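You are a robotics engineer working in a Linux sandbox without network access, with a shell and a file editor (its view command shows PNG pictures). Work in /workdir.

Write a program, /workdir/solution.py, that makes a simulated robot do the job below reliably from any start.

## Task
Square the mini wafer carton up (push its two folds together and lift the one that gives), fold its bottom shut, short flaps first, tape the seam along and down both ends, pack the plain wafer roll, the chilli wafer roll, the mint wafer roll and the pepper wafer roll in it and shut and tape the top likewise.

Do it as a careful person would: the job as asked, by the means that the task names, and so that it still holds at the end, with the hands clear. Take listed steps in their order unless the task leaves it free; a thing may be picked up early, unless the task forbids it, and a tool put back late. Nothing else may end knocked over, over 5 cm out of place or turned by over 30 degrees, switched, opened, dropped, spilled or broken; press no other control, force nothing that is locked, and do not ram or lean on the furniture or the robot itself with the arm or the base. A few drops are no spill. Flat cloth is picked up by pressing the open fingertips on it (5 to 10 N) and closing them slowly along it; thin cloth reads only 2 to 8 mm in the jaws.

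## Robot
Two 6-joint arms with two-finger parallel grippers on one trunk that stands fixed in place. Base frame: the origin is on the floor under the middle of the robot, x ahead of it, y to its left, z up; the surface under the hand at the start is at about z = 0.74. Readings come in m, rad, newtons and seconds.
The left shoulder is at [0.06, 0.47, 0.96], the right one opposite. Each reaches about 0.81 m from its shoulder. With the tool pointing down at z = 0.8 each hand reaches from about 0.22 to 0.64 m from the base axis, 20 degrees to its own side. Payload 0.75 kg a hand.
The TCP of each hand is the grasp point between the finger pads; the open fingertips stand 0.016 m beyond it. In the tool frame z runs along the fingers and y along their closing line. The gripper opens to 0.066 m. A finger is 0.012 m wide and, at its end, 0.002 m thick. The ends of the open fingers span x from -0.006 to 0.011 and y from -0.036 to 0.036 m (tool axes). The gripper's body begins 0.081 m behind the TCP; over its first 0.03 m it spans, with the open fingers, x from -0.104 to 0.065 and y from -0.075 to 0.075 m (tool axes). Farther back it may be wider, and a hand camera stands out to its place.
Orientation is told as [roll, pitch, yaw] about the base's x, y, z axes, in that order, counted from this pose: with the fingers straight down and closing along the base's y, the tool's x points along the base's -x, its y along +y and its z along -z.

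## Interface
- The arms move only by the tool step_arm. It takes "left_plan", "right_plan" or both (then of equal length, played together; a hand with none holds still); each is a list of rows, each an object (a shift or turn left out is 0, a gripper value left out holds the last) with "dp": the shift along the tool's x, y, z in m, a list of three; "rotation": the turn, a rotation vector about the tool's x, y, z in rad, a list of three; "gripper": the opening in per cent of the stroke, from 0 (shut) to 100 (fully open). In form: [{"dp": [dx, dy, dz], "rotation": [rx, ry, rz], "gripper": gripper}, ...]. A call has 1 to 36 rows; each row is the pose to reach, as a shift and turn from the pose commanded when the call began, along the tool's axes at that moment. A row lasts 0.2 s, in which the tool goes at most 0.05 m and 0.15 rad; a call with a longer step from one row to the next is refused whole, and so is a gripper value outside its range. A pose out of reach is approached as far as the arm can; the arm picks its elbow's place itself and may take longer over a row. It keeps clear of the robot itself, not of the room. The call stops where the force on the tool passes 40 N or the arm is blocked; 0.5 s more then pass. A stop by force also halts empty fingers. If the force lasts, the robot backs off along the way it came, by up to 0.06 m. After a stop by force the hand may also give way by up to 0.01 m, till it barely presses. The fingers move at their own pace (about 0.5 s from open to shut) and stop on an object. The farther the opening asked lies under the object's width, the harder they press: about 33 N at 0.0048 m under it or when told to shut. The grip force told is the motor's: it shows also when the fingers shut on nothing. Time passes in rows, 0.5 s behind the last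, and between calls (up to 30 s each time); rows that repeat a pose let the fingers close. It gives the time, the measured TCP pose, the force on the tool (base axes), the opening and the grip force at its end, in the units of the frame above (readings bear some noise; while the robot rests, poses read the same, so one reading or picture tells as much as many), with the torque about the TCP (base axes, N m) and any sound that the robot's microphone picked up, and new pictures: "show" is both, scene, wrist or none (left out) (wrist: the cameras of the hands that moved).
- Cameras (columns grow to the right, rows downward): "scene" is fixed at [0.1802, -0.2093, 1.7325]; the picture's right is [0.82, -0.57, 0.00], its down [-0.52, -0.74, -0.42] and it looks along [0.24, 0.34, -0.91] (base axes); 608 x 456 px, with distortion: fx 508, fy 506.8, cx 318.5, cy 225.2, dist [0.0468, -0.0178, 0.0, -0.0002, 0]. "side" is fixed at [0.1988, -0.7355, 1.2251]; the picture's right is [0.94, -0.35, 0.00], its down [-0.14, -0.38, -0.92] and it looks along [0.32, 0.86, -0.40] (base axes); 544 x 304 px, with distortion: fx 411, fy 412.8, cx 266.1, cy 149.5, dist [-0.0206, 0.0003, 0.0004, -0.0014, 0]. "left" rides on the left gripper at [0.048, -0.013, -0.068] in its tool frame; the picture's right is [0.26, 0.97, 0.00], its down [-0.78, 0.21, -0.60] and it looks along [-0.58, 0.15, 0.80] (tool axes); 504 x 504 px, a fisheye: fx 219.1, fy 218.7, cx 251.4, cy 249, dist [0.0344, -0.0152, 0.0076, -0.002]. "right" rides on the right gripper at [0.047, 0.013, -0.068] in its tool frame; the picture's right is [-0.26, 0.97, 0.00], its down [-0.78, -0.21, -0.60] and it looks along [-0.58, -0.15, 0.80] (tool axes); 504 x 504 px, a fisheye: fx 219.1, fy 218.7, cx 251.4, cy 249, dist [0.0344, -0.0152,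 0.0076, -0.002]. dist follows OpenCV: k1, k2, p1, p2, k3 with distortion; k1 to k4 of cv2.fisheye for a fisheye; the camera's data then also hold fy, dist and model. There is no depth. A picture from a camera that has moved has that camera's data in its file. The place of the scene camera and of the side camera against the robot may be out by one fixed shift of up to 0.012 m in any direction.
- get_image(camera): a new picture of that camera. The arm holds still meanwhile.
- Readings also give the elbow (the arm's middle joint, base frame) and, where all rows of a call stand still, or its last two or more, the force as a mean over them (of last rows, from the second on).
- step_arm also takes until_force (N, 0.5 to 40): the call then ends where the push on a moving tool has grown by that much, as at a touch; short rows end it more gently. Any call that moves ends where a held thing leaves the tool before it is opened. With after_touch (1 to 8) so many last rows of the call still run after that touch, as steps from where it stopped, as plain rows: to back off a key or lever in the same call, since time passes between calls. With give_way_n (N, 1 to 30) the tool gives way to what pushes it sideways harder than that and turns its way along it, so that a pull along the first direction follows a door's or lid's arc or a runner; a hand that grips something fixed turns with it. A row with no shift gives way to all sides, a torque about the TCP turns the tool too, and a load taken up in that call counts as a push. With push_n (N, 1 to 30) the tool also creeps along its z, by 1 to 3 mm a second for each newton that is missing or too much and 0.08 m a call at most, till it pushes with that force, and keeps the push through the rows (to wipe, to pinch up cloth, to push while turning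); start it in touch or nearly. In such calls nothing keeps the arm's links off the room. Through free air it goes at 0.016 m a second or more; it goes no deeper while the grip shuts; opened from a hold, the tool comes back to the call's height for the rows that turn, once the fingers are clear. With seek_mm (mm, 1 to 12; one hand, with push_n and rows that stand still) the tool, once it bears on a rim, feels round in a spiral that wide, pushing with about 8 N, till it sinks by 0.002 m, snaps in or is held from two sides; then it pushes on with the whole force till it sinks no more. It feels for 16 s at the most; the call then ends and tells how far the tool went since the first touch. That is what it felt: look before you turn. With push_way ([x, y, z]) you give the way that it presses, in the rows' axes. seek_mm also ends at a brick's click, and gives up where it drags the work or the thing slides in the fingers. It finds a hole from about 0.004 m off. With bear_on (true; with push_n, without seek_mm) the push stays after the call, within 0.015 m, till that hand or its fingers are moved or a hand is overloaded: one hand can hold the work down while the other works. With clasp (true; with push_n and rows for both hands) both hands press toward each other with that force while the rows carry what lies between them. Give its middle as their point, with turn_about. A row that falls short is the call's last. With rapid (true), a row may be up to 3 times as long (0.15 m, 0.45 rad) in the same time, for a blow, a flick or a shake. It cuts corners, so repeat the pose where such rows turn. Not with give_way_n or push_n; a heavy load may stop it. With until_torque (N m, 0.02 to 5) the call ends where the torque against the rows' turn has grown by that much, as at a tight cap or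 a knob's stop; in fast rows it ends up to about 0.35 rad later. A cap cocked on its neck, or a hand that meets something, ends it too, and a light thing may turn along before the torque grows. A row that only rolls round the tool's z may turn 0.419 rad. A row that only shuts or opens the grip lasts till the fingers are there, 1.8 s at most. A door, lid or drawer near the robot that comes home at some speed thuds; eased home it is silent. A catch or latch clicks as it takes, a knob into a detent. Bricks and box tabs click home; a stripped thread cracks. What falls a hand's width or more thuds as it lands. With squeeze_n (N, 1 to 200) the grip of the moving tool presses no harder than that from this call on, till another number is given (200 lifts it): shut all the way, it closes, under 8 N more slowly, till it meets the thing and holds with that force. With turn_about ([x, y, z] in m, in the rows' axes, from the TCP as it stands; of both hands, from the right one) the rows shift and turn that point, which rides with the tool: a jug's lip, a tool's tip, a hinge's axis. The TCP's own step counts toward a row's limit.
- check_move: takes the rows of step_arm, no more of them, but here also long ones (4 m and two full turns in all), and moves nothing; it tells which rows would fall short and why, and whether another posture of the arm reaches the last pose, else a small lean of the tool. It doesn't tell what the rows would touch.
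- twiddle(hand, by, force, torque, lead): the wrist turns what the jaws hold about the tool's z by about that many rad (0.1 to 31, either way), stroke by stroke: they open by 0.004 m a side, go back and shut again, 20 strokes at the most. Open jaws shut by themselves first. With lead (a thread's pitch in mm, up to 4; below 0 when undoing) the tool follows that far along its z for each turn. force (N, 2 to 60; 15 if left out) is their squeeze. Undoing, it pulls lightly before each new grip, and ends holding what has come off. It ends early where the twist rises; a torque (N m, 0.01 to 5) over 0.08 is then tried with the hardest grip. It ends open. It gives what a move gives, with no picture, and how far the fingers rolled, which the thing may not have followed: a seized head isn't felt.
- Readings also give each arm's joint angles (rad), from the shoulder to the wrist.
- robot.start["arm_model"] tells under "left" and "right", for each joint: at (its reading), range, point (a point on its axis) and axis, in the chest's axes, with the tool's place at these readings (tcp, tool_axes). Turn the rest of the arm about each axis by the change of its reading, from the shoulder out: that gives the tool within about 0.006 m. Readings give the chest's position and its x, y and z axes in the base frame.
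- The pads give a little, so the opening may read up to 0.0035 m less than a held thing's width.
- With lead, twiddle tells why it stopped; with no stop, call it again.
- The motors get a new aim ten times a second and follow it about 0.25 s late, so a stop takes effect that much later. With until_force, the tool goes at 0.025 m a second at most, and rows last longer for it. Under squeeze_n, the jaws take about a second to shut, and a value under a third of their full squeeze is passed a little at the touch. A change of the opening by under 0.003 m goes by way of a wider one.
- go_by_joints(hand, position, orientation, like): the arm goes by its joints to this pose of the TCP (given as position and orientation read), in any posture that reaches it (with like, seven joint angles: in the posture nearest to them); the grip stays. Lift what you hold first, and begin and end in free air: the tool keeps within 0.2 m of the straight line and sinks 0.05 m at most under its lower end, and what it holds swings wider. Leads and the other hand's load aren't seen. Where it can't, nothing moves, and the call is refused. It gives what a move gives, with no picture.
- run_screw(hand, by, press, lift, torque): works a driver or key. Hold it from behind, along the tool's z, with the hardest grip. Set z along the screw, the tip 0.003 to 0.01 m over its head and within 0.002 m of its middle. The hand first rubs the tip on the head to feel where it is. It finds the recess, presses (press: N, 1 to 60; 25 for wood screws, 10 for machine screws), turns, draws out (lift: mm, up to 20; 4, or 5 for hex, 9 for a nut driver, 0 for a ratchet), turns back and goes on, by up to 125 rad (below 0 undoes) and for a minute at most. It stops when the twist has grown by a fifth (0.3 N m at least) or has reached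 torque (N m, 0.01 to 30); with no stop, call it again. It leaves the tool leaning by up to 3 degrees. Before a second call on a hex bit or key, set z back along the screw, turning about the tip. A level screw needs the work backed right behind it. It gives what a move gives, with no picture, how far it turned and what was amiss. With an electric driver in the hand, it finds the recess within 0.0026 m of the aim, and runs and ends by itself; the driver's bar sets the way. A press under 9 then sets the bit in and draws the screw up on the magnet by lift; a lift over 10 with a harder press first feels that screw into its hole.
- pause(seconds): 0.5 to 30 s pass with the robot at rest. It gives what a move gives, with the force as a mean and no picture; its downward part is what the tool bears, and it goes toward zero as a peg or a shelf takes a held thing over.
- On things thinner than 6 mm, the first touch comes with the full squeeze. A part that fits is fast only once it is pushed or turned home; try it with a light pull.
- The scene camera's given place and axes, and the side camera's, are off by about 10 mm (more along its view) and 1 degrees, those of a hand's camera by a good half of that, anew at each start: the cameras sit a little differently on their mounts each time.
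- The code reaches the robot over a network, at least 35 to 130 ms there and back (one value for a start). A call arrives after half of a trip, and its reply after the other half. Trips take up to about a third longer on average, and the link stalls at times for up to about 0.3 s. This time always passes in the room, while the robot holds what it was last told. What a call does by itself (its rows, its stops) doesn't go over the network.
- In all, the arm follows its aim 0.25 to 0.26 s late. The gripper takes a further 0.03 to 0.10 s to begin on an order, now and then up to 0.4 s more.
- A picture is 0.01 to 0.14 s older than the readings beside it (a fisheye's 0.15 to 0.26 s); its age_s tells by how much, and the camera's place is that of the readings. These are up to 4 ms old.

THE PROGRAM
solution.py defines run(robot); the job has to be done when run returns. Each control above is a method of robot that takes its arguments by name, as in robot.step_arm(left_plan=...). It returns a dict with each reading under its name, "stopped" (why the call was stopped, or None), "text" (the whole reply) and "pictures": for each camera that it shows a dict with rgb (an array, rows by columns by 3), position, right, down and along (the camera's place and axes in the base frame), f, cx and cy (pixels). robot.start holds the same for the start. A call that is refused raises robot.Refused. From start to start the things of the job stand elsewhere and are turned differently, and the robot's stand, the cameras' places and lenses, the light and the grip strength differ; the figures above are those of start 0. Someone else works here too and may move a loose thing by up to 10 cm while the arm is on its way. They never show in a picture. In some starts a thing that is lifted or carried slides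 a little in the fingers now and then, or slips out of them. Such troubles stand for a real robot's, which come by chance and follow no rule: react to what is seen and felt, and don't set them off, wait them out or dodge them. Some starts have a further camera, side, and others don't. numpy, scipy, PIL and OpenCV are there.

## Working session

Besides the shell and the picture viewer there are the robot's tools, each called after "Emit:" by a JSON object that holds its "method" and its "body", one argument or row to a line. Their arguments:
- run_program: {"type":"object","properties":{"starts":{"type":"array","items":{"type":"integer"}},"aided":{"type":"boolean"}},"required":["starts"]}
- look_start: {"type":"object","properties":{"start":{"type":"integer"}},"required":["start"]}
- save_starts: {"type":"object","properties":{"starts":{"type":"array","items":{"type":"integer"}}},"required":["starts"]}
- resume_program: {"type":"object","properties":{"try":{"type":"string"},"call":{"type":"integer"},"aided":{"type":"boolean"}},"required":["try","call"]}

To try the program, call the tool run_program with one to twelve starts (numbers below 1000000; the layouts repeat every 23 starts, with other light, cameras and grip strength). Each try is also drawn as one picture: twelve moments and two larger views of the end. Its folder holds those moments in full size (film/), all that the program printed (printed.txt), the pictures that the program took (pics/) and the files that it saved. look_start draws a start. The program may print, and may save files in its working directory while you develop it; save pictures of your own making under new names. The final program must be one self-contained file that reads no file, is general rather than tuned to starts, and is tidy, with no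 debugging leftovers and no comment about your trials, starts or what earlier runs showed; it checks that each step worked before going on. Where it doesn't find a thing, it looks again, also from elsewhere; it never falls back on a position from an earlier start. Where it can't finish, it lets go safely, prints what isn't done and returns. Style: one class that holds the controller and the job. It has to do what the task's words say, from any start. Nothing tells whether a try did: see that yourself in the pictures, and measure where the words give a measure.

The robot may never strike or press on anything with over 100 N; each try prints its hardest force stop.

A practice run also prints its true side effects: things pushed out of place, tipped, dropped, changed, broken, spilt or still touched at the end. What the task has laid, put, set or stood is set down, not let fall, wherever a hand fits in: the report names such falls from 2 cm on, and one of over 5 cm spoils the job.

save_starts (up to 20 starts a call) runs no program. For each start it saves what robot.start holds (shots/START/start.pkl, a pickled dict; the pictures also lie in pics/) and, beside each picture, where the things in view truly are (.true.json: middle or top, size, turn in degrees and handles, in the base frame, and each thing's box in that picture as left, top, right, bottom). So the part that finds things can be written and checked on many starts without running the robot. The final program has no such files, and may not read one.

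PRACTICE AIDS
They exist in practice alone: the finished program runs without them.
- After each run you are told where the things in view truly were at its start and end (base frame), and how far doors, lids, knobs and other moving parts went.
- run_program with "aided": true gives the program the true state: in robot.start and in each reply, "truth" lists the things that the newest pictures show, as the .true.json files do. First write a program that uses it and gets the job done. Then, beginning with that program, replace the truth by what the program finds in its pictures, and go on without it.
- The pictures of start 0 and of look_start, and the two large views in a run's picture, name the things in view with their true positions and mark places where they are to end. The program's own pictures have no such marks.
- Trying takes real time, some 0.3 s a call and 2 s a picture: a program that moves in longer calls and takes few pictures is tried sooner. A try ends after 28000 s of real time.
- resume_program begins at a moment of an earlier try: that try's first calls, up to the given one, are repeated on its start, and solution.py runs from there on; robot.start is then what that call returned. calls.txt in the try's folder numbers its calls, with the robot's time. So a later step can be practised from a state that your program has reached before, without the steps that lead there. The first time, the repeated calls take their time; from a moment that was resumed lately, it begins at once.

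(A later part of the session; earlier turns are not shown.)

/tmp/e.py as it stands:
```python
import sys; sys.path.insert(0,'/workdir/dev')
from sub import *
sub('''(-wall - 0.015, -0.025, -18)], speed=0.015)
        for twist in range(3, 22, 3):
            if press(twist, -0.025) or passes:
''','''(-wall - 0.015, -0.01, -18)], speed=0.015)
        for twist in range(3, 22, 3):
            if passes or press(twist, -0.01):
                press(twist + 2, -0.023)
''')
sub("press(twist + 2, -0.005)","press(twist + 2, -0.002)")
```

```bash
cd /workdir; cat src/7_pack.py src/8_job.py
```

```text
    # ------------------------------------------------------------------ packing

    @staticmethod
    def roll_row(middle, along, tilt, up=0.0, gap=None):
        """The left hand round a roll. It leans back along the roll, and by `tilt` round it; tilted far, it takes the
        roll less deep, to keep the lower finger off the table."""
        upright = turn(along, tilt) @ Z
        return (middle + along * 0.022 + upright * (0.008 + 0.004 * ramp(abs(tilt), 18, 27)) + Z * up,
                frame(along * sin(20) - upright * cos(20), -along), gap)

    def roll_grasp(self, name):
        """The way along a roll and the tilt that leave the hand within reach and clearest of all else. Grasps like
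        those that have just missed come last."""
        middle, yaw = self.rolls[name]

        def rows(grasp):
            return [self.roll_row(middle, *grasp, up, STROKE) for up in (0.18, 0.1, 0)]

        def merit(grasp):
            (along, tilt), low = grasp, rows(grasp)[-1]
            _, deck, leaflet, _, box = self.clearance('left', low)
            room = min(deck - 0.008, leaflet, box, self.room(hand_outline(low), but=name), 0.01)
            misses = sum(along @ way > 0 and tilt == angle for way, angle in self.misses)
            return room + 0.02 * min(self.leeway('left', rows(grasp)), 0.45) - 0.0001 * abs(tilt) + 0.001 * along[1] \
                - 0.01 * misses

        grasps = [(heading(yaw + back), tilt) for back in (0, 180) for tilt in range(-27, 28, 9)]
        for grasp in sorted(grasps, key=merit, reverse=True):
            if self.allowed('left', rows(grasp)):
                return grasp
        raise RuntimeError(f'the {name} roll is out of reach')

    def roll_sits(self, name):
        """Whether a roll is felt in the left hand and its rear end shows where it belongs, so as to clear the flaps."""
        (position, axes), (front, rear) = self.pose('left'), self.load['left'].reshape(4, 2, 3).mean(axis=0)
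        points = position + self.grid(rear - Y * 0.012, Y * 0.002, unit(front - rear) * 0.002, 13, 8) @ axes.T
        shares = self.shares(self.snap('left'), points, [name])[0]
        self.note('sits', name, shares.mean(axis=1).max(), self.gap('left'))
        return 0.04 < self.gap('left') < 0.056 and shares.mean(axis=1).max() > 0.6

    def take_roll(self, name):
        for _ in range(4):
            middle, grasp = self.rolls[name][0], self.roll_grasp(name)
            self.travel({'left': self.roll_row(middle, *grasp, 0.1, STROKE)})
            self.find_roll(name, middle, [self.snap('left')])
            middle, yaw = self.rolls[name]
            along, tilt = heading(yaw) * np.sign(heading(yaw) @ grasp[0]), grasp[1]
            self.note('roll', *middle[:2], yaw, *along[:2], tilt)
            if (np.array(distance(self.aim['left'], self.roll_row(middle, along, tilt, 0.1))) < (0.012, 0.15)).all():
                break
        else:
            raise RuntimeError(f'the {name} roll does not stay in its place')
        self.misses.append(grasp)
        rows = [self.roll_row(middle, along, tilt, up) for up in (0.05, 0)]
        with contextlib.suppress(RuntimeError):
            self.move({'left': rows}, 0.01, hold=2, until_force=12)
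        if self.pose('left')[0][2] > rows[-1][0][2] + 0.006:
            raise RuntimeError(f'the hand does not get down round the {name} roll')
        self.grip('left', 0, squeeze_n=12)
        position, axes = self.aim['left']
        self.load['left'] = slab(middle - position, along * 0.052, np.cross(along, Z) * ROLL_RADIUS, Z * ROLL_RADIUS) @ axes
        if not self.roll_sits(name):
            self.let_go('left', STROKE)
            raise RuntimeError(f'the {name} roll is not well between the fingers')
        self.put_down['left'] = 'return_roll', (position, axes)
        self.shift({'left': Z * 0.18})
        self.misses = []

    def return_roll(self, pose):
        """Set the held roll down where it was taken."""
        self.travel({'left': (pose[0] + Z * 0.15, pose[1], None)})
        with contextlib.suppress(RuntimeError):
            self.move({'left': (*pose, None)}, speed=0.012, hold=2, until_force=14)
        self.let_go('left', STROKE)
        self.shift({'left': Z * 0.15})

    def berth_row(self, hand, spot, up, gap=None):
        """The hand round a roll that lies across the carton, `spot` along it. It tilts so as to clear the end flaps."""
        centre, axes = self.box_frame(self.box)
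        across = heading(self.box['yaw'] - 90)
        middle = centre * [1, 1, 0] + axes[:, 0] * spot + across * 0.005 + Z * (TABLE + 2 * CARD + ROLL_RADIUS)
        return self.roll_row(middle, across, 16 * np.sign(spot) * ramp(abs(spot), 0.03, 0.06), up, gap)

    def berth(self):
        """The spot along the carton that is farthest from the packed rolls, and how far it is from them."""
        spots = np.linspace(0.06, -0.06, 61)
        room = [min((abs(spot - other) for other in self.packed.values()), default=1) for spot in spots]
        return spots[np.argmax(room)], max(room)

    def make_room(self):
        """Put the shut fingers between two packed rolls and open them, so that the rolls go to the carton's ends."""
        spots = sorted(self.packed.values())
        entry, end = min((((low + high) / 2, ROLL_RADIUS * (2 * k + 2 - len(spots)))
                          for k, (low, high) in enumerate(zip(spots, spots[1:]))), key=lambda way: abs(way[0] - way[1]))
        entry = np.clip(entry, -0.06, 0.06)
        self.note('room', entry, end)
        self.sweep(self.berth_row, [(0, 0.17, 0), (entry * 0.6, 0.14, 0), (entry, 0.05, 0)], 4, ['left'])
        self.sweep(self.berth_row, [(entry, 0.05, 0), (entry, 0.002, 0), (end, 0.002, 0.02), (end, 0.002, STROKE)], 7,
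                   ['left'], hold=3)
        self.sweep(self.berth_row, [(end, 0.002, 0.05), (end, 0.06, 0.05), (0, 0.17, STROKE)], 4, ['left'])

    def lay_roll(self, name):
        """Set the held roll down across the carton, and let go only where it has got to the floor."""
        spot = self.berth()[0]
        self.note('berth', *self.berth())
        self.approach_box(lambda hand: self.berth_row(hand, spot * 0.6, 0.17), ['left'])
        if not self.roll_sits(name):
            raise RuntimeError(f'the {name} roll has slid in the fingers')
        self.sweep(self.berth_row, [(spot * 0.6, 0.17), (spot, 0.05), (spot, -0.002)], 8, ['left'], hold=2)
        landed = self.pose('left')[0][2] - self.aim['left'][0][2] < 0.014
        if landed:
            self.let_go('left', 0.058)
        self.shift({'left': Z * 0.045 - heading(self.box['yaw']) * spot * 0.2 * landed}, speed=0.008)
        self.move({'left': [self.berth_row('left', spot * 0.5, 0.11), self.berth_row('left', 0, 0.17)]}, speed=0.015)
        if not landed:
            raise RuntimeError('the roll does not get down to the floor')

    def see_packed(self):
        """Look down into the carton, and note where along it each roll lies."""
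        self.centre_box(PACKING_SITE, 0)
        self.travel({'left': self.berth_row('left', 0, 0.17, STROKE)}, hold=3)
        shots, (centre, axes) = [self.snap('left')], self.box_frame(self.box)
        self.packed = {}
        for name in ROLLS:
            found = self.fit_roll(shots, name, centre, 0.14)
            if found and (np.abs((found[0] - centre) @ axes[:, :2]) < (LENGTH / 2, WIDTH / 2)).all():
                self.packed[name] = float((found[0] - centre) @ axes[:, 0])
        self.note('packed', *self.packed.values())
        return self.packed

    def pack(self, name):
        for _ in range(2):
            if self.berth()[1] < 0.056:
                self.approach_box(lambda hand: self.berth_row(hand, 0, 0.17, STROKE), ['left'])
                self.make_room()
                self.see_packed()
        self.take_roll(name)
        self.lay_roll(name)
        self.find_box(['right'])

    # ------------------------------------------------------------------ the job

    def retreat(self):
        """Stop pressing, draw the hands back into free air, and put back what they hold."""
        for hand in HANDS:
            if self.holding(hand):
                with contextlib.suppress(RuntimeError):
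                    self.grip(hand, 0)
                if self.gap(hand) < 0.012:
                    self.let_go(hand, 0)
            position, axes = self.aim[hand]
            for shift in (Z * 0.02 - axes[:, 2] * 0.02 * (not self.holding(hand)), Z * max(0.01, 0.95 - position[2])):
                with contextlib.suppress(RuntimeError):
                    self.release({hand: shift})
        for hand in HANDS:
            if self.holding(hand):
                self.set_down(hand)
            self.travel({hand: self.rest_pose(hand, STROKE)})

    def set_down(self, hand):
        method, way = self.put_down[hand]
        getattr(self, method)(way)

    def achieve(self, task, step, done, tries):
        """Repeat a step until its result is seen; after trouble, draw back and look at the carton again."""
        trouble = None
        for attempt in range(tries + 1):
            try:
                if trouble:
                    self.retreat()
                    if self.box:
                        self.find_box()
                trouble = None
                if done():
                    self.mark(task)
                    return True
                if attempt < tries:
                    step()
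            except RuntimeError as error:
                trouble = error
                print(f'Trouble while trying to {task}: {trouble}.')
        self.mark(task)
        return False

    def erect(self):
        """The next step from a flat carton to one that stands square."""
        if self.box['shear'] > 77:
            self.stand_up()
        elif self.box['shear'] > FLAT or self.placed_well():
            self.square_up()
        else:
            self.slide_flat()

    def stands_at(self, x, y, yaw):
        return math.hypot(self.box['x'] - x, self.box['y'] - y) < 0.015 and abs(self.box['yaw'] - yaw) < 4

    def bring_to(self, site):
        for _ in range(4):
            if self.stands_at(*site):
                return
            self.turn_box(*site)
        raise RuntimeError('the carton does not go where it is turned to')

    def centre_box(self, site=CLOSING_SITE, least_y=-0.09):
        """Bring a carton that has strayed out of the hands' reach back to a site."""
        if abs(self.box['x'] - site[0]) > 0.035 or not least_y < self.box['y'] < 0.05 or abs(self.box['yaw'] - 90) > 12:
            self.bring_to((*site, 90))

    def tape(self, face):
        """The next step toward a taped seam: put a dropped gun back, lay a strip of tape, or look at that strip."""
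        if self.gun_taken:
            self.recover_gun()
        elif not self.strip_laid:
            if not self.long_flaps_set:
                self.shut_flaps()
            self.bring_to(TAPING_SITE)
            self.take_gun()
            self.tape_seam()
            self.set_down('right')
            self.find_box()
        else:
            self.bring_to(TURNING_SITE)
            if self.find_tape(self.tape_run()) is not None:
                self.taped.add(face)
                self.strips = 0
            self.strip_laid = False

    def stages(self):
        """For each stage of the job: its name, its step, the test of its result and how often it may be tried."""
        def closing(face):
            return [(f'fold the short {face} flaps', self.crease_short_flaps,
                     lambda: min(self.box['left'], self.box['right']) > 40, 3),
                    (f'fold the long {face} flaps', self.shut_flaps, lambda: self.long_flaps_set, 5),
                    (f'tape the {face}', lambda: self.tape(face), lambda: face in self.taped, 16)]

        def packing(name):
            return f'pack the {name} roll', lambda: self.pack(name), lambda: name in self.see_packed(), 6

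        return [('find the things', lambda: self.survey(self.calibrate()), lambda: len(self.rolls) == len(ROLLS), 3),
                ('square the carton up', self.erect, lambda: self.box['roll'] == 90, 10),
                *closing('bottom'),
                ('turn the carton over', self.turn_over, self.turned_over, 3),
                *map(packing, ROLLS),
                *closing('top')]

    def work(self):
        stages = self.stages()
        while stages and self.achieve(*stages[0]):
            stages.pop(0)
        with contextlib.suppress(RuntimeError):
            self.retreat()
        print('Not done: ' + ', '.join(task for task, *_ in stages) + '.' if stages else 'The carton is packed and taped.')


def run(robot):
    CartonJob(robot).work()
```

```bash
cd /workdir; cat src/2_vision.py src/3_find.py
```

```text
    # ------------------------------------------------------------------ cameras and calibration

    @staticmethod
    def told_camera(picture):
        axes = np.column_stack([picture['right'], picture['down'], picture['along']])
        return np.array(picture['position']), Rotation.from_matrix(axes).as_matrix()

    def snap(self, hand):
        """A picture from a hand's camera, its fingers blacked out, with the joint readings at which it was taken."""
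        picture = self.robot.get_image(camera=hand)['pictures'][hand]
        place, view = self.told_camera(picture)
        axes = view @ self.told_mount[hand][1].T
        q = inverse(hand, (place - axes @ self.told_mount[hand][0], axes), self.read_joints(hand))
        shot = {**picture, 'rgb': picture['rgb'].copy(), 'hand': hand, 'q': self.read_joints(hand) if q is None else q}
        position, axes = forward(hand, shot['q'] + self.offset[hand])
        for side in (-1, 1):
            corners = (FINGER + Y * self.gap(hand) / 2) * [1, side, 1]
            edges = np.vstack([np.linspace(a, b, 9) for a in corners for b in corners])
            spots = np.column_stack(self.pixels(shot, position + edges @ axes.T))
            cv2.fillConvexPoly(shot['rgb'], cv2.convexHull(np.clip(spots, -200, 700).astype(np.int32)), (0, 0, 0))
        return shot

    def camera(self, shot):
        """Where the camera of a shot truly was."""
        hand = shot['hand']
        position, axes = forward(hand, shot['q'] + self.offset[hand])
        return position + axes @ self.mount[hand][0], axes @ self.mount[hand][1]

    def pixels(self, shot, points):
        place, view = self.camera(shot)
        x, y, z = np.moveaxis((points - place) @ view, -1, 0)
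        radius = np.hypot(x, y) + 1e-9
        angle = np.arctan2(radius, z)
        bent = angle * np.polyval([*shot['dist'][::-1], 1], angle ** 2)
        scale = np.where(angle < 1.3, bent, 9) / radius
        return ((shot['f'] * x * scale + shot['cx']).astype(np.float32),
                (shot['fy'] * y * scale + shot['cy']).astype(np.float32))

    def sample(self, shot, points):
        """The colours that a shot shows at a grid of points."""
        return cv2.remap(np.ascontiguousarray(shot['rgb']), *self.pixels(shot, points), cv2.INTER_LINEAR)

    @staticmethod
    def grid(origin, across, down, width, height):
        columns, rows = np.meshgrid(np.arange(width), np.arange(height))
        return origin + columns[..., None] * across + rows[..., None] * down

    def features(self, shot, plane):
        """Marks in a shot that is flattened onto a plane: their spots, descriptors, places and rays."""
        grey = cv2.cvtColor(self.sample(shot, self.grid(*plane)), cv2.COLOR_RGB2GRAY)
        block = np.ones((9, 9), np.uint8)
        lit = cv2.erode((cv2.morphologyEx(grey, cv2.MORPH_CLOSE, block) > 60).astype(np.uint8), block)
        sift = cv2.SIFT_create(contrastThreshold=0.03)
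        marks = list({mark.pt: mark for mark in sift.detect(grey, lit) if mark.size < 14}.values())
        if len(marks) < 10:
            return None
        for mark in marks:
            mark.angle = 0
        marks, codes = sift.compute(grey, marks)
        spots = np.array([mark.pt for mark in marks]) - 0.25
        places = plane[0] + spots @ np.array(plane[1:3])
        place, view = self.camera(shot)
        rays = (places - place) @ view
        return spots, np.sqrt(codes / (codes.sum(axis=1, keepdims=True) + 1)), places, \
            rays / np.linalg.norm(rays, axis=1, keepdims=True)

    @staticmethod
    def matches(a, b):
        likeness = a[1] @ b[1].T * (np.linalg.norm(a[0][:, None] - b[0], axis=2) < 80)
        first, second = np.arange(len(likeness)), likeness.argmax(axis=1)
        best, mutual = likeness[first, second], likeness.argmax(axis=0)[second] == first
        likeness[first, second] = 0
        good = mutual & (best > 0.88) & (1 - best < 0.6 * (1 - likeness.max(axis=1)))
        if good.sum() < 10:
            return []
        first, second = first[good], second[good]
        agree = cv2.findHomography(a[0][first], b[0][second], cv2.RANSAC, 3.0)[1].ravel() > 0
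        return list(zip(first[agree], second[agree])) if agree.sum() >= 10 else []

    def landmarks(self, shots):
        """Marks on the table and the leaflet that three or more shots show: (shot, landmark, ray) and places."""
        slope = X * cos(60) + Z * sin(60)
        planes = [(np.array([0.68, 0.42, 0.75]), -Y / 1000, -X / 1000, 880, 520),
                  (np.array([0.67, 0.35, TABLE]) + slope * 0.34, -Y / 1000, -slope / 1000, 700, 380)]
        sightings, places = [], []
        for plane in planes:
            found = {k: marks for k, shot in enumerate(shots) if (marks := self.features(shot, plane))}
            groups = {}
            for m in found:
                for n in (n for n in found if n < m):
                    for i, j in self.matches(found[m], found[n]):
                        group = groups.get((m, i), frozenset([(m, i)])) | groups.get((n, j), frozenset([(n, j)]))
                        groups.update(dict.fromkeys(group, group))
            for group in set(groups.values()):
                if len(group) >= 3 and len({k for k, _ in group}) == len(group):
                    sightings += [(k, len(places), *found[k][3][i]) for k, i in group]
                    places.append(np.median([found[k][2][i] for k, i in group], axis=0))
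        return np.array(sightings), np.array(places)

    def adjust(self, shots, sightings, places):
        """Fit the joints' offsets and the cameras' mounts to the sightings. Gives their errors and the places."""
        seen_in, landmark, rays = sightings[:, 0].astype(int), sightings[:, 1].astype(int), sightings[:, 2:]
        spread = np.array(([0.02] * 3 + [0.05] * 3 + [0.004] * 3 + [0.008] * 3) * 2
                          + ([0.0004] * 3 + [0.001] * 3) * len(shots))
        state = np.zeros(len(spread))

        def blocks(values, columns, count):
            return sparse.bsr_matrix((values, columns, np.arange(len(values) + 1)),
                                     shape=(3 * len(values), values.shape[2] * count)).tocsr()

        def adopt():
            for hand, values in zip(HANDS, state[:24].reshape(2, 12)):
                self.offset[hand] = values[:6].copy()
                self.mount[hand] = self.told_mount[hand][0] + values[6:9], rotation(values[9:]) @ self.told_mount[hand][1]

        for tolerance in (0.1, 0.05, 0.02, 0.01, 0.005, 0.003, 0.003, 0.003, 0.003):
            adopt()
            chain = np.hstack([np.zeros((6 * len(shots), 24)), np.eye(6 * len(shots))])
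            eyes, views = [], []
            for k, (shot, jitter) in enumerate(zip(shots, state[24:].reshape(-1, 6))):
                hand, (place, view) = shot['hand'], self.camera(shot)
                q = shot['q'] + self.offset[hand]
                (position, axes), joints = forward(hand, q), jacobian(hand, q)
                joints[:3] += np.cross(joints[3:].T, place - position).T
                column = 12 * HANDS.index(hand)
                chain[6 * k:6 * k + 6, column:column + 12] = np.hstack([joints, np.kron(np.eye(2), axes)])
                eyes.append(place + jitter[:3])
                views.append(rotation(jitter[3:]) @ view)
            seen = np.einsum('nij,nj->ni', np.array(views)[seen_in], rays)
            toward = places[landmark] - np.array(eyes)[seen_in]
            reach = np.linalg.norm(toward, axis=1, keepdims=True)
            toward /= reach
            errors = np.linalg.norm(toward - seen, axis=1)
            weight = 500 / np.sqrt(1 + (errors / tolerance) ** 2)[:, None, None]
            by_place = weight * (np.eye(3) - toward[:, :, None] * toward[:, None, :]) / reach[:, :, None]
            by_camera = np.concatenate([-by_place, weight * np.cross(np.eye(3), seen[:, None])], axis=2)
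            miss = (weight[:, 0] * (toward - seen)).ravel()
            cameras, points = blocks(by_camera, seen_in, len(shots)), blocks(by_place, landmark, len(places))
            firmness = np.tile(np.eye(3) * 400, (len(places), 1, 1))
            np.add.at(firmness, landmark, np.einsum('nki,nkj->nij', by_place, by_place))
            slack = blocks(np.linalg.inv(firmness), np.arange(len(places)), len(places))
            link = cameras.T @ points
            normal = chain.T @ (cameras.T @ cameras - link @ slack @ link.T).toarray() @ chain
            slope = chain.T @ (cameras.T @ miss - link @ (slack @ (points.T @ miss)))
            step = -np.linalg.solve(normal + np.diag(spread ** -2), slope + state / spread ** 2)
            state += step
            places = places - (slack @ (points.T @ miss + link.T @ (chain @ step))).reshape(-1, 3)
        adopt()
        return errors, places

    def calibrate(self):
        """Learn how far the joints' readings and the cameras' told places are off, from views of the table."""
        shots = []
        self.travel({hand: self.rest_pose(hand, STROKE) for hand in HANDS})
        for hand in HANDS:
            for posture in CALIBRATION_POSTURES:
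                self.travel({hand: (*forward(hand, posture), None)})
                shots.append(self.snap(hand))
            self.travel({hand: self.rest_pose(hand)})
            table = np.vstack([self.sample(shot, self.grid(np.array([0.2, -0.4, TABLE]), X / 100, Y / 100, 42, 80))
                               for shot in shots if shot['hand'] == hand]).reshape(-1, 3)
            tints = -np.diff(np.log(table[table.min(axis=1) > 70] + 8.0), axis=1)
            white = np.zeros(2)
            for width in (0.25, 0.15, 0.08):
                white = np.median(tints[np.linalg.norm(tints - white, axis=1) < width], axis=0)
            self.white[hand] = white
        sightings, places = self.landmarks(shots)
        if len(sightings) < 400:
            raise RuntimeError('too few landmarks to calibrate on')
        errors, places = self.adjust(shots, sightings, places)
        for hand in HANDS:
            self.aim[hand] = forward(hand, self.joints[hand] + self.offset[hand])
        agreeing = np.bincount(sightings[errors < 0.006, 0].astype(int), minlength=len(shots))
        if (errors < 0.006).mean() < 0.85 or (agreeing.reshape(2, -1) >= 15).sum(axis=1).min() < 5:
            raise RuntimeError('the calibration views disagree')
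        leaflet = places[(places[:, 0] > 0.6) & (places[:, 2] > 0.81) & (np.abs(places[:, 1]) < 0.2)]
        if len(leaflet) > 20:
            self.leaflet_foot = np.percentile(leaflet[:, 0] - (leaflet[:, 2] - TABLE) * cos(60) / sin(60), 15)
        return shots

    def look(self, hands, target, reach=0.28, lean=35, bearing=0):
        """Pictures of a spot from each hand's own side, turned round the spot by `bearing`."""
        goals = {}
        for hand in hands:
            for more, out in ((0, 0), (8, 0), (8, 0.04), (16, 0.04), (-15, 0), (24, 0.08), (-30, 0), (30, 0.15)):
                away = heading(SIDE[hand] * (105 + bearing)) * sin(lean + more) + Z * cos(lean + more)
                axes = frame(-away, -X)
                goals[hand] = target + away * (reach + out) - axes @ self.mount[hand][0], axes, STROKE
                if self.solve(hand, goals[hand], margin=0.1) is not None \
                        and self.clearance(hand, goals[hand])[[0, 1, 2, -1]].min() > 0.02:
                    break
        self.travel(goals)
        return [self.snap(hand) for hand in hands]


    # ------------------------------------------------------------------ finding the things

    @staticmethod
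    def box_frame(box):
        """The carton's middle and its axes: along it, from its near to its far wall, and toward its lower flaps."""
        along = heading(box['yaw'])
        across = turn(along, box['roll']) @ Z
        height = box['z'] if box['roll'] else TABLE + CARD + WIDTH / 2 * sin(box['shear'])
        return np.array([box['x'], box['y'], height]), np.column_stack([along, across, np.cross(along, across)])

    def box_walls(self, box):
        """For each wall: its middle, the way along it and the way out of the carton."""
        centre, axes = self.box_frame(box)
        along, slant = axes[:, 0], axes[:, 1] * sin(box['shear']) - axes[:, 0] * cos(box['shear'])
        walls = {}
        for name, reach, edge in (('near', -slant * WIDTH, along), ('far', slant * WIDTH, along),
                                  ('left', along * LENGTH, slant), ('right', -along * LENGTH, slant)):
            out = unit(reach - edge * (reach @ edge))
            walls[name] = centre + (reach + out * CARD) / 2, edge, out
        return walls

    def box_slabs(self, box):
        down, slabs = self.box_frame(box)[1][:, 2], []
        for name, (middle, edge, out) in self.box_walls(box).items():
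            half, hinge = (WIDTH / 2, SHORT_HINGE) if name in HANDS else (LENGTH / 2, LONG_HINGE)
            slabs.append(slab(middle, edge * half, out * CARD / 2, down * hinge))
            for way, angle in ((-down, box[name]), (down, box['lower'])):
                flap = way * cos(angle) - out * sin(angle)
                slabs.append(slab(middle + way * hinge + flap * FLAP / 2, edge * (half - 0.003), flap * FLAP / 2,
                                  np.cross(edge, flap) * CARD / 2))
        return slabs

    def apart(self, box, points):
        """How far some points keep from the block that a carton takes up."""
        centre, axes = self.box_frame(box)
        corners, local = (np.vstack(self.box_slabs(box)) - centre) @ axes, (points - centre) @ axes
        return np.maximum(corners.min(axis=0) - local, local - corners.max(axis=0)).max(axis=1).min()

    @staticmethod
    def gun_frame(gun):
        """The middle of the gun's handle and its axes: toward the nose, toward the roll and along the roll's axle."""
        axes = turn(Z, gun['yaw']) @ turn(Y, gun['pitch']) @ turn(X, gun['roll'])
        return np.array([gun['x'], gun['y'], gun['z']]), axes

    def gun_parts(self, gun, parts=GUN_PARTS):
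        origin, axes = self.gun_frame(gun)
        return [(origin + part @ axes.T, colour) for part, colour in parts]

    def lying_gun(self, gun):
        return self.gun_parts(gun, GUN_PARTS + GUN_BACK if gun['roll'] else GUN_PARTS)

    def tints(self, shot, points):
        """Hue and saturation at a grid of points, and where the picture is light enough to tell them."""
        rgb = self.sample(shot, points)
        red, yellow = np.moveaxis(-np.diff(np.log(rgb + 8.0), axis=-1) - self.white[shot['hand']], -1, 0)
        saturation = np.hypot(red, yellow)
        lit = (rgb.max(axis=-1) > np.where(saturation > 0.2, 20, 52)).astype(np.uint8)
        lit = cv2.erode(cv2.dilate(lit, np.ones((3, 3), np.uint8)), np.ones((5, 5), np.uint8))
        return np.degrees(np.arctan2(yellow, red)), saturation, lit

    def shares(self, shot, points, colours):
        """How much of each colour a grid of points shows, and where no other thing is in the way."""
        hue, saturation, lit = self.tints(shot, points)
        shares = []
        for colour in colours:
            low, high, pale, full = COLOURS[colour]
            shares.append(((hue - low) % 360 < high - low) * ramp(saturation, pale, full))
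        shares = np.stack(shares, axis=-1).astype(np.float32)
        foreign = ((saturation > 0.3) & (shares.max(axis=-1) == 0)).astype(np.uint8)
        return shares, lit * (1 - cv2.dilate(foreign, np.ones((3, 3), np.uint8))).astype(np.float32)

    def fit(self, shots, parts_of, guess, spread, sizes=(60, 120, 240), needed=0.05):
        """Fit a model's outline to the shots. `parts_of(state)` lists convex parts with their colours, and `spread`
        tells how far the free entries of the state may be off. Gives the state and the share of the outline that fits,
        which counts for less unless one shot shows the `needed` share of that outline."""
        state, names = dict(guess), list(spread)
        prior = np.array([spread[name] for name in names])
        colours = sorted({colour for _, colour in parts_of(state) if colour})

        def corners(candidate):
            return np.vstack([part for part, _ in parts_of(candidate)])

        def smooth(image):
            return cv2.GaussianBlur(image, (0, 0), 1.6).reshape(*image.shape[:2], -1)

        def mended(image):
            return cv2.morphologyEx(image, cv2.MORPH_CLOSE, np.ones((len(image) // 100 * 2 + 1,) * 2)).reshape(image.shape)

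        def drawn(candidate, place, axes, focal, size):
            canvas = np.zeros((3 * size, 3 * size, 3), np.uint8)
            for part, colour in sorted(parts_of(candidate),
                                       key=lambda p: -np.linalg.norm(p[0].mean(axis=0) - place) if p[1] else 0):
                local = (part - place) @ axes
                spots = (local[:, :2] / np.maximum(local[:, 2:], 0.03) * focal + size / 2) * 3 + 1
                cv2.fillConvexPoly(canvas, cv2.convexHull(np.round(spots * 16).astype(np.int32)),
                                   [255 * (colour == other) for other in colours], shift=4)
            small = cv2.resize(mended(canvas), (size, size), interpolation=cv2.INTER_AREA)
            return smooth(small[..., :len(colours)].astype(np.float32) / 255)

        for size in sizes:
            points = corners(state)
            centre = (points.max(axis=0) + points.min(axis=0)) / 2
            radius = np.linalg.norm(points - centre, axis=1).max() * (1.1 + 20 / size)
            nudges = [2 * radius / size / np.abs(corners({**state, name: state[name] + 1e-4}) - points).max() * 1e-4
                      for name in names]
            views = []
            for shot in shots:
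                place = self.camera(shot)[0]
                axes, focal = frame(centre - place, X), size / 2 * np.linalg.norm(centre - place) / radius
                fine = 480 // size
                step = axes[:, :2].T / focal / fine
                rays = self.grid(place + axes[:, 2] - step.sum(axis=0) * (240 + (fine - 1) / 2), *step, 480, 480)
                shares, known = self.shares(shot, rays, colours)
                shares, known = (cv2.resize(image, (size, size), interpolation=cv2.INTER_AREA)
                                 for image in (mended(shares) * known[..., None], known))
                known = smooth(known)
                views.append(((place, axes, focal, size), smooth(shares) / (known + 1e-3), ramp(known, 0.6, 0.95)))
            for _ in range(6):
                normal = np.diag(np.append(prior, 0.5) ** -2)
                slope = np.append([guess[name] - state[name] for name in names] / prior ** 2, 0)
                fitting = shown = covered = 1e-9
                for view, seen, known in views:
                    model = drawn(state, *view)
                    band = (model > 0.03) & (model < 0.97)
                    miss, edge = (seen - model)[band], (model * (1 - model))[band]
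                    columns = [((drawn({**state, name: state[name] + nudge}, *view)
                                 - drawn({**state, name: state[name] - nudge}, *view)) / (2 * nudge))[band]
                               for name, nudge in zip(names, nudges)] + [edge]
                    weight = (known * (0.02 + smooth(seen * (1 - seen))))[band] / (1 + (miss / 0.35) ** 2)
                    columns = np.array(columns)
                    normal += columns * weight @ columns.T * 20
                    slope += columns @ (weight * miss) * 20
                    outline = np.broadcast_to(known, band.shape)[band] * (edge > 0.2)
                    fitting, shown = fitting + outline @ (np.abs(miss) < 0.45), shown + outline.sum()
                    covered = max(covered, outline.sum() / (1 + (edge > 0.2).sum()))
                steps = np.linalg.solve(normal, slope)[:-1] / nudges
                for name, nudge, change in zip(names, nudges, np.clip(steps, -3, 3)):
                    state[name] += change * nudge
                if np.abs(steps).max() < 0.1:
                    break
        return state, fitting / shown * min(1, covered / needed)

    def patch(self, shots, colour, size, near, radius):
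        """The middle and heading of the patch of a colour that best fits `size` on the level of `near`, or None."""
        count = int(radius * 1000)
        points = self.grid(near - (X + Y) * radius, X * 0.002, Y * 0.002, count, count)
        found, seen = 0, 1e-6
        for shot in shots:
            toward = self.camera(shot)[0] - points
            weight = self.tints(shot, points)[2] * (toward[..., 2] / np.linalg.norm(toward, axis=-1)) ** 8
            found, seen = found + self.shares(shot, points, [colour])[0][..., 0] * weight, seen + weight
        mask = cv2.medianBlur((found / seen > 0.5).astype(np.uint8), 3)
        pieces = cv2.findContours(mask, cv2.RETR_EXTERNAL, cv2.CHAIN_APPROX_SIMPLE)[0]
        pieces = sorted((piece for piece in pieces if cv2.contourArea(piece) > 20), key=cv2.contourArea, reverse=True)
        best, least = None, 0.03
        for group in pieces[:6]:
            for piece in pieces:
                joined = np.vstack([group, piece])
                if (np.sort(cv2.minAreaRect(joined)[1])[::-1] * 0.002 < np.array(size) + 0.015).all():
                    group = joined
            middle, sides, angle = cv2.minAreaRect(group)
            misfit = np.linalg.norm(np.sort(sides)[::-1] * 0.002 - size)
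            if misfit < least:
                least = misfit
                best = points[0, 0] + np.append(middle, 0) * 0.002, (angle + 90 * (sides[1] > sides[0])) % 180
        return best

    def box_parts(self, box):
        return [(corners, 'card') for corners in self.box_slabs(box)]

    def fit_box(self, shots, guesses):
        """The carton as it fits the shots from one of the guesses, or from beside them; None if nothing fits."""
        best, most = None, 0.74
        for shift in [0 * X] + [heading(angle) * 0.07 for angle in range(0, 360, 60)]:
            for guess in guesses:
                spread = {'x': 0.05, 'y': 0.05, 'yaw': 15}
                if guess['lower'] == 0 and guess['shear'] > 10:
                    spread['shear'] = 15
                spread.update({flap: 15 for flap in ('near', 'far') if 10 < guess[flap] < 90})
                guess = {**guess, 'x': guess['x'] + shift[0], 'y': guess['y'] + shift[1]}
                box, fitting = self.fit(shots, self.box_parts, guess, spread)
                if fitting > most:
                    best, most = box, fitting
            if most > 0.82:
                break
        return best

    def expect(self, *changes):
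        """Note what may become of the carton, the likeliest first."""
        self.outcomes = [{**self.box, **change} for change in changes]

    def find_box(self, hands=HANDS):
        """Look at the carton, and tell which of the expected outcomes has come about."""
        hands, guesses = [hand for hand in hands if not self.holding(hand)], self.outcomes or [self.box]
        self.box = guesses[0]
        for bearing, reach in ((0, 0.34), (25, 0.38), (-25, 0.38)):
            box = self.fit_box(self.look(hands, self.box_frame(self.box)[0], reach, 35, bearing), guesses)
            if box:
                self.box, self.outcomes = box, []
                return
        raise RuntimeError('the carton is not to be made out')

    def approach_box(self, row_of, hands=HANDS):
        """Bring the hands to `row_of(hand)` by the carton, and see from there that it has not been moved: it has to
        show where it is known to be, or just as it showed before it was found anew."""
        eyes = [hand for hand in hands if not self.holding(hand)] or [hand for hand in HANDS if hand not in hands]
        shown, fitted = self.box, 1
        for _ in range(4):
            self.travel({hand: row_of(hand) for hand in hands})
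            box, fitting = self.fit([self.snap(hand) for hand in eyes], self.box_parts, self.box,
                                    {'x': 0.02, 'y': 0.02, 'yaw': 5})
            moved = min(np.abs(np.vstack(self.box_slabs(box)) - np.vstack(self.box_slabs(other))).max()
                        for other in (self.box, shown))
            self.note('approach', moved, fitting)
            if moved < 0.013 and fitting > min(0.7, fitted - 0.05):
                return
            shown, fitted = box, fitting
            self.find_box()
        raise RuntimeError('the carton does not stay in its place')

    def fit_gun(self, shots, near):
        """The gun as it lies on the table, either side up, or None."""
        handle = self.patch(shots, 'red', (0.126, 0.033), np.array([*near[:2], TABLE + 0.035]), 0.33)
        if not handle:
            return None
        (x, y, _), yaw = handle
        spread = {'x': 0.02, 'y': 0.02, 'yaw': 8}
        guesses = [dict(x=x, y=y, z=TABLE + z, yaw=(yaw + back + 180) % 360 - 180, pitch=pitch, roll=roll)
                   for back in (0, 180) for z, pitch, roll in ((0.029, 0, 0), (0.021, -4, 180))]
        fits = [self.fit(shots, self.lying_gun, guess, spread, (60, 120), 0.7) for guess in guesses]
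        gun, fitting = self.fit(shots, self.lying_gun, max(fits, key=lambda fit: fit[1])[0], spread, (240,), 0.7)
        self.note('fit_gun', fitting, gun['x'], gun['y'], gun['yaw'], gun['roll'])
        return gun if fitting > 0.75 else None

    def fit_roll(self, shots, name, near, radius=0.3):
        return self.patch(shots, name, (0.102, 0.052), np.array([*near[:2], TABLE + ROLL_RADIUS]), radius)

    def search(self, hand, name, finder, near, shots=()):
        """What `finder(shots, spot)` finds in the given shots or, failing that, in new ones from round a spot."""
        found, inward = shots and finder(shots, near), -Y * SIDE[hand]
        for shift in (0 * X, X * 0.08, -X * 0.08, inward * 0.13, -inward * 0.1, X * 0.17, -X * 0.15, inward * 0.26):
            found = found or finder(self.look([hand], near + shift, 0.33 if shift.any() else 0.25, 10), near + shift)
        if not found:
            raise RuntimeError(f'the {name} is nowhere to be seen')
        return found

    def find_roll(self, name, near, shots):
        self.rolls[name] = self.search('left', f'{name} roll', lambda s, spot: self.fit_roll(s, name, spot), near, shots)

    def survey(self, shots):
        """Find the flat carton, the gun and the rolls."""
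        middle, right, left = (np.array([0.42, y, TABLE + 0.012]) for y in (0, -0.36, 0.3))
        label, yaw = self.search('right', 'carton', lambda s, spot: self.patch(s, 'label', (0.235, 0.07), spot, 0.33),
                                 middle, shots)
        x, y, _ = label + heading(yaw) * WIDTH / 2
        self.box = dict(x=x, y=y, z=TABLE, yaw=yaw, roll=0, shear=2, lower=0, **dict.fromkeys(FLAPS, 0))
        self.gun = self.gun_place = self.search('right', 'tape gun', self.fit_gun, right, shots)
        for name in ROLLS:
            self.find_roll(name, left, shots)
        self.find_box()

    def room(self, points, but=None):
        """How far points keep from the gun and from the rolls on the table, `but` one."""
        bars = [(middle - heading(yaw) * 0.033, middle + heading(yaw) * 0.033, 0.029, 0.05)
                for name, (middle, yaw) in self.rolls.items() if name != but and name not in self.packed]
        origin, axes = self.gun_frame(self.gun)
        bars += [(origin + axes[:, :2] @ a, origin + axes[:, :2] @ b, radius, height) for a, b, radius, height in (
            ((-0.058, 0), (0.07, 0), 0.013, 0.046), ((0.124, 0.028), (0.126, 0.028), 0.054, 0.058),
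            ((0.17, 0), (0.229, -0.031), 0.02, 0.056))]
        least = np.inf
        for start, end, radius, height in bars:
            offsets, run = (points - start)[:, :2], (end - start)[:2]
            aside = np.linalg.norm(offsets - np.outer(np.clip(offsets @ run / (run @ run), 0, 1), run), axis=1)
            least = min(least, np.maximum(aside - radius, points[:, 2] - TABLE - height).min())
        return least
```

```bash
cd /workdir; cat src/4_square.py; cat dev/e.py; cat dev/b.py; cat dev/full.py; ls runs/112_start71 | head -50
```

```text
    # ------------------------------------------------------------------ squaring the carton up

    def fold_row(self, hand, box, out=0.0, up=0.0):
        """Leaning fingertips `out` from a fold and `up` over the table; they straddle a fold that has already risen."""
        outward, risen = heading(box['yaw']) * SIDE[hand], hand == 'right' and box['shear'] > FLAT
        spot = np.array([box['x'], box['y'], TABLE + 0.0015 + up]) \
            + outward * ((LENGTH + WIDTH * cos(box['shear'])) / 2 + 0.003 + out)
        axes = frame(-outward * sin(23) - Z * cos(23), heading(box['yaw'] + 90))
        return tip_at(spot + (Z * (WIDTH * sin(box['shear']) - 0.004) - outward * 0.008) * risen, axes,
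                      0.0185 if risen else 0.003)

    def fold_room(self, box):
        """How far hands at the flat carton's folds keep from the other things."""
        return self.room(np.vstack([hand_outline(self.fold_row(hand, box, 0.012)) for hand in HANDS]))

    def slide_room(self, start, end):
        """How far the flat carton keeps from the other things as it slides from one place to another."""
        rim = np.array([(u, v) for u in np.linspace(-0.193, 0.193, 21) for v in np.linspace(-0.115, 0.115, 13)
                        if abs(u) > 0.19 or abs(v) > 0.11])
        points = []
        for share in np.linspace(0.2, 1, 5):
            x, y, yaw = (start[key] + (end[key] - start[key]) * share for key in ('x', 'y', 'yaw'))
            points.append((x, y, TABLE) + rim @ [heading(yaw), heading(yaw + 90)])
        return self.room(np.vstack(points))

    def squaring_site(self):
        """The best place for squaring the flat carton up."""
        def merit(site):
            return (min(self.fold_room(site), 0.015) + min(self.slide_room(self.box, site), 0.012)
                    - 0.04 * abs(site['x'] - 0.365) - 0.01 * abs(site['y'] + 0.04) - 0.0001 * abs(site['yaw'] - 90))

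        return max(({**self.box, 'x': x, 'y': y, 'yaw': yaw} for x in np.arange(0.335, 0.4, 0.015)
                    for y in np.arange(-0.1, 0.03, 0.008) for yaw in (85, 90, 95)), key=merit)

    def placed_well(self):
        return (abs(self.box['x'] - 0.365) < 0.045 and abs(self.box['yaw'] - 90) < 10
                and self.fold_room(self.box) > min(0.004, self.fold_room(self.squaring_site()) - 0.005))

    def slide_flat(self):
        """Slide the flat carton, under a fingertip of each hand, to where there is room at both folds."""
        def row(hand, x, y, yaw, height):
            outward = heading(yaw) * SIDE[hand]
            axes = frame(-outward * sin(10) - Z * cos(10), heading(yaw + 90))
            return tip_at(np.array([x, y, TABLE + 0.009 + height]) + outward * 0.13, axes, 0)

        self.approach_box(lambda hand: row(hand, self.box['x'], self.box['y'], self.box['yaw'], 0.1))
        site = self.squaring_site()
        start, end = ([box[key] for key in ('x', 'y', 'yaw')] for box in (self.box, site))
        self.expect(site, {})
        self.sweep(row, [start + [0.1], start + [0.015], start + [0]], 4)
        self.press(dict.fromkeys(HANDS, -Z * 7))
        self.sweep(row, [start + [0], end + [0]], 16, hold=2)
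        self.release(dict.fromkeys(HANDS, Z * 0.08))
        self.find_box()

    def square_up(self):
        """Push the folds together, lift the one that gives, and bend the walls well past square."""
        self.approach_box(lambda hand: self.fold_row(hand, self.box, 0.008, 0.1))
        box, along, flat = self.box, heading(self.box['yaw']), self.box['shear'] < FLAT
        corner = np.array([box['x'], box['y'], TABLE + CARD]) + along * ((LENGTH + WIDTH * cos(box['shear'])) / 2 + 0.008)
        axes = self.aim['right'][1]

        def fold(angle):
            return corner - along * (LENGTH + WIDTH * cos(angle)) + Z * WIDTH * sin(angle)

        def arc(*angles):
            gaps = [0.003 + 0.0155 * round(2 * ramp(angle, 40, 70)) / 2 if flat else 0.0185 for angle in angles]
            return [tip_at(fold(angle) + axes[:, 1] * (-gap / 2 if flat else 0.005), axes, gap)
                    for angle, gap in zip(angles, gaps)]

        def spread():
            return np.linalg.norm(self.tip('left') - self.tip('right'))

        up = (0.0075, 0.0095, 0.0055)[self.squarings % 3] if flat else 0.004
        self.squarings += 1
        self.expect(*({'shear': angle, **dict(zip('xy', (corner + fold(angle)) / 2))} for angle in (83, 45)), {})
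        self.move({hand: self.fold_row(hand, box, 0.008, 0.02) for hand in HANDS})
        self.move({'left': self.fold_row('left', box, 0.008, 0.001), 'right': self.fold_row('right', box, 0.008, up)},
                  speed=0.005, push={'left': -Z * 6})
        self.move({'right': self.fold_row('right', box, -0.01, up)}, speed=0.004)
        self.press({'left': -along * 4 - Z * 2, 'right': along * (14 if flat else 2)})
        if flat:
            self.check('pressed')
            before = spread()
            self.shift({'right': Z * 0.028 + along * 0.003}, speed=0.004)
            self.move({'right': arc(21, 30)}, speed=0.008, push={'right': unit(corner - fold(30)) * 12}, hold=2)
            self.note('spread', before - spread())
            self.check('lifted')
            if spread() > before - 0.005:
                self.move({'right': self.fold_row('right', box, -0.005, up)}, speed=0.008, push={'right': along * 6})
                raise RuntimeError('the fold does not give')
        self.move({'right': arc(*np.arange(72, 35 if flat else box['shear'], -10.4)[::-1])}, speed=0.012, rise=4,
                  push={'right': unit(corner - fold(60)) * 10})
        self.check('72')
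        self.press({'right': along * 8 - Z * 22})
        self.release({'left': along * 0.05 + Z * 0.11})
        self.move({'right': arc(84, 96)}, speed=0.012, push={'right': along * 3 - Z * 22})
        self.move({'right': arc(106, 112)}, speed=0.012, push={'right': along * 2 - Z * 12})
        for angle in (117, 122, 128, 134):
            self.move({'right': arc(angle)}, speed=0.006, hold=2)
            if self.tip('right')[2] < fold(126)[2]:
                break
        self.call('pause', seconds=6)
        self.check('122')
        self.move({'right': arc(115, 105, 95, 82)}, speed=0.015, push={'right': 0 * Z}, rise=1)
        self.release({'right': Z * 0.06 - along * 0.06})
        self.find_box()

    def clasp_row(self, hand, x, y, z, yaw, roll, slope, out=0.001):
        """A shut fingertip on an end wall: `roll` turns the hand about its fingers, which point down by `slope`."""
        along = heading(yaw)
        inward = -along * SIDE[hand]
        axes = turn(np.cross(Z, inward), slope) @ turn(along, roll) @ frame(inward, Z)
        return tip_at(np.array([x, y, z]) - inward * (END + out), axes, 0)

    def clasp(self, up):
        """Take the carton between a fingertip of each hand, `up` over its middle. Gives the key of that clasp."""
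        def key(higher):
            return *(self.box_frame(self.box)[0] + Z * (up + higher)), self.box['yaw'], -90, 25

        self.approach_box(lambda hand: self.clasp_row(hand, *key(0.07), 0.07))
        self.sweep(self.clasp_row, [(*key(0.07), 0.07), (*key(0.005), 0.025), (*key(0), 0.001)], 5)
        self.press({hand: -heading(self.box['yaw']) * SIDE[hand] * 10 for hand in HANDS})
        return key(0)

    def carry(self, keys, rows, **options):
        """Move the clasped carton, having felt that it is between the fingertips."""
        if np.linalg.norm(self.tip('left') - self.tip('right')) < 2 * END - 0.01:
            raise RuntimeError('the carton is not between the fingertips')
        self.sweep(self.clasp_row, keys, rows, push={'left': -Y * 10, 'right': Y * 10}, **options)

    def unclasp(self):
        self.release({hand: Y * SIDE[hand] * 0.025 + Z * 0.005 for hand in HANDS}, speed=0.01)
        self.shift({hand: Y * SIDE[hand] * 0.04 + Z * 0.09 for hand in HANDS})

    def stand_up(self):
        """Stand the squared carton with its bottom flaps up."""
        (x, y), z, start = CLOSING_SITE, TABLE + LONG_HINGE + FLAP, self.clasp(0.015)
        lifted, turned = (x, y, TABLE + 0.17, 90, -90, 12), (x + 0.015, y, TABLE + 0.16, 90, 0, 12)
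        self.expect({'x': x, 'y': y, 'z': z, 'yaw': 90, 'roll': 90}, {})
        self.carry([start, (*start[:2], TABLE + 0.13, start[3], -90, 18), lifted], 5)
        self.carry([lifted, turned], 15)
        self.check('turned')
        self.carry([turned, (x + 0.015, y, z - 0.002, 90, 0, 20)], 8, hold=2)
        self.unclasp()
        self.find_box()

    def turn_over(self):
        """Stand the carton on its taped bottom."""
        self.centre_box()
        (x, y), z, start = PACKING_SITE, TABLE + LONG_HINGE + CARD / 2, self.clasp(-0.02)
        lifted, turned = ((*start[:2], TABLE + 0.16, 90, roll, 12) for roll in (-90, 90))
        self.expect({'x': x, 'y': y, 'yaw': 90})
        self.carry([start, lifted], 7)
        self.carry([lifted, turned], 30)
        self.check('turned')
        self.carry([turned, (x, y, z + 0.035, 90, 90, 30), (x, y, z + 0.016, 90, 90, 40)], 7, hold=2)
        self.check('down')
        self.unclasp()
        self.find_box()

    def turned_over(self):
        """Tell from the tape's ends on which face the carton stands; its outline is the same either way."""
        if self.box['lower'] == 0:
            ends = self.find_tape(self.tape_ends(self.top()[2] - 0.025), self.tape_ends(TABLE + 0.025))
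            if ends is None:
                raise RuntimeError('the carton stands on neither face')
            if ends == 1:
                self.box.update(z=TABLE + LONG_HINGE + CARD / 2, lower=90, **dict.fromkeys(FLAPS, 0))
                self.long_flaps_set = False
                self.find_box()
        return self.box['lower'] == 90

def run(robot):
    j=start(robot); j.checking=True
    push, wall = heading(j.box['yaw']), END + ROLLER_RADIUS
    for more,force,speed in ((2,5,0.004),(5,5,0.004),(2,9,0.004),(5,9,0.004),(2,5,0.002),(8,5,0.004)):
        print('--- more',more,'force',force,'speed',speed)
        def press(twist, up, say=True):
            s=len(j.sounds); r=j.roll_tape([(twist / 5000 - wall, up, -18, twist)], push*force, speed)
            if say:
                T=j.seen(robot.get_image(camera='scene')); print(f'twist {twist} up {up}',j.sounds[s:],j.roller(T), j.describe(T)[-32:])
            return r
        j.see_held_gun()
        j.roll_tape([(-wall - 0.03, 0.03, -15), (-wall - 0.015, -0.012, -18)], speed=0.015)
        for twist in range(3,22,3):
            if press(twist,-0.012,False): break
        for up in (-0.045,0.002): press(twist+more,up)
        j.roll_tape([(-wall - 0.012, 0.03, -8), (-wall-0.07, 0.06, -5)], speed=0.012)
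#!/usr/bin/env python3
"""b.py exp.py [run_folder_prefix call]: solution.py = src + harness + exp;  b.py: the clean program"""
import sys,glob,base64,zlib,subprocess,os
src=''.join(open(f).read() for f in sorted(glob.glob('/workdir/src/*.py')))
if len(sys.argv)>1:
    blob=''
    if len(sys.argv)>2:
        run=sorted(glob.glob(f'/workdir/runs/{sys.argv[2]}*'),key=len)[0]; blob=base64.b64encode(zlib.compress(open(f'{run}/state_{sys.argv[3]}.pkl','rb').read())).decode(); print(run)
    src+=open('/workdir/dev/harness.py').read()+open(sys.argv[1]).read()+f'\nBLOB={blob!r}\n'
else:
    import re; src=re.sub(r'(?m)^ +self\.(note|check|mark)\(.*\)\n','',src)
compile(src,'solution.py','exec'); open('/workdir/solution.py','w').write(src); subprocess.run('date')
def run(robot):
    j=start(robot); j.checking=False
    j.work()
calls.txt
film
film.png
moves.txt
notes.txt
pics
printed.txt
shot_10.pkl
shot_107.pkl
shot_108.pkl
shot_110.pkl
shot_111.pkl
shot_12.pkl
shot_129.pkl
shot_130.pkl
shot_132.pkl
shot_133.pkl
shot_138.pkl
shot_139.pkl
shot_14.pkl
shot_141.pkl
shot_143.pkl
shot_150.pkl
shot_153.pkl
shot_157.pkl
shot_16.pkl
shot_167.pkl
shot_177.pkl
shot_179.pkl
shot_18.pkl
shot_191.pkl
shot_193.pkl
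shot_194.pkl
shot_196.pkl
shot_197.pkl
shot_202.pkl
shot_203.pkl
shot_205.pkl
shot_206.pkl
shot_208.pkl
shot_209.pkl
shot_21.pkl
shot_211.pkl
shot_212.pkl
shot_221.pkl
shot_222.pkl
shot_224.pkl
shot_225.pkl
shot_227.pkl
shot_228.pkl
```

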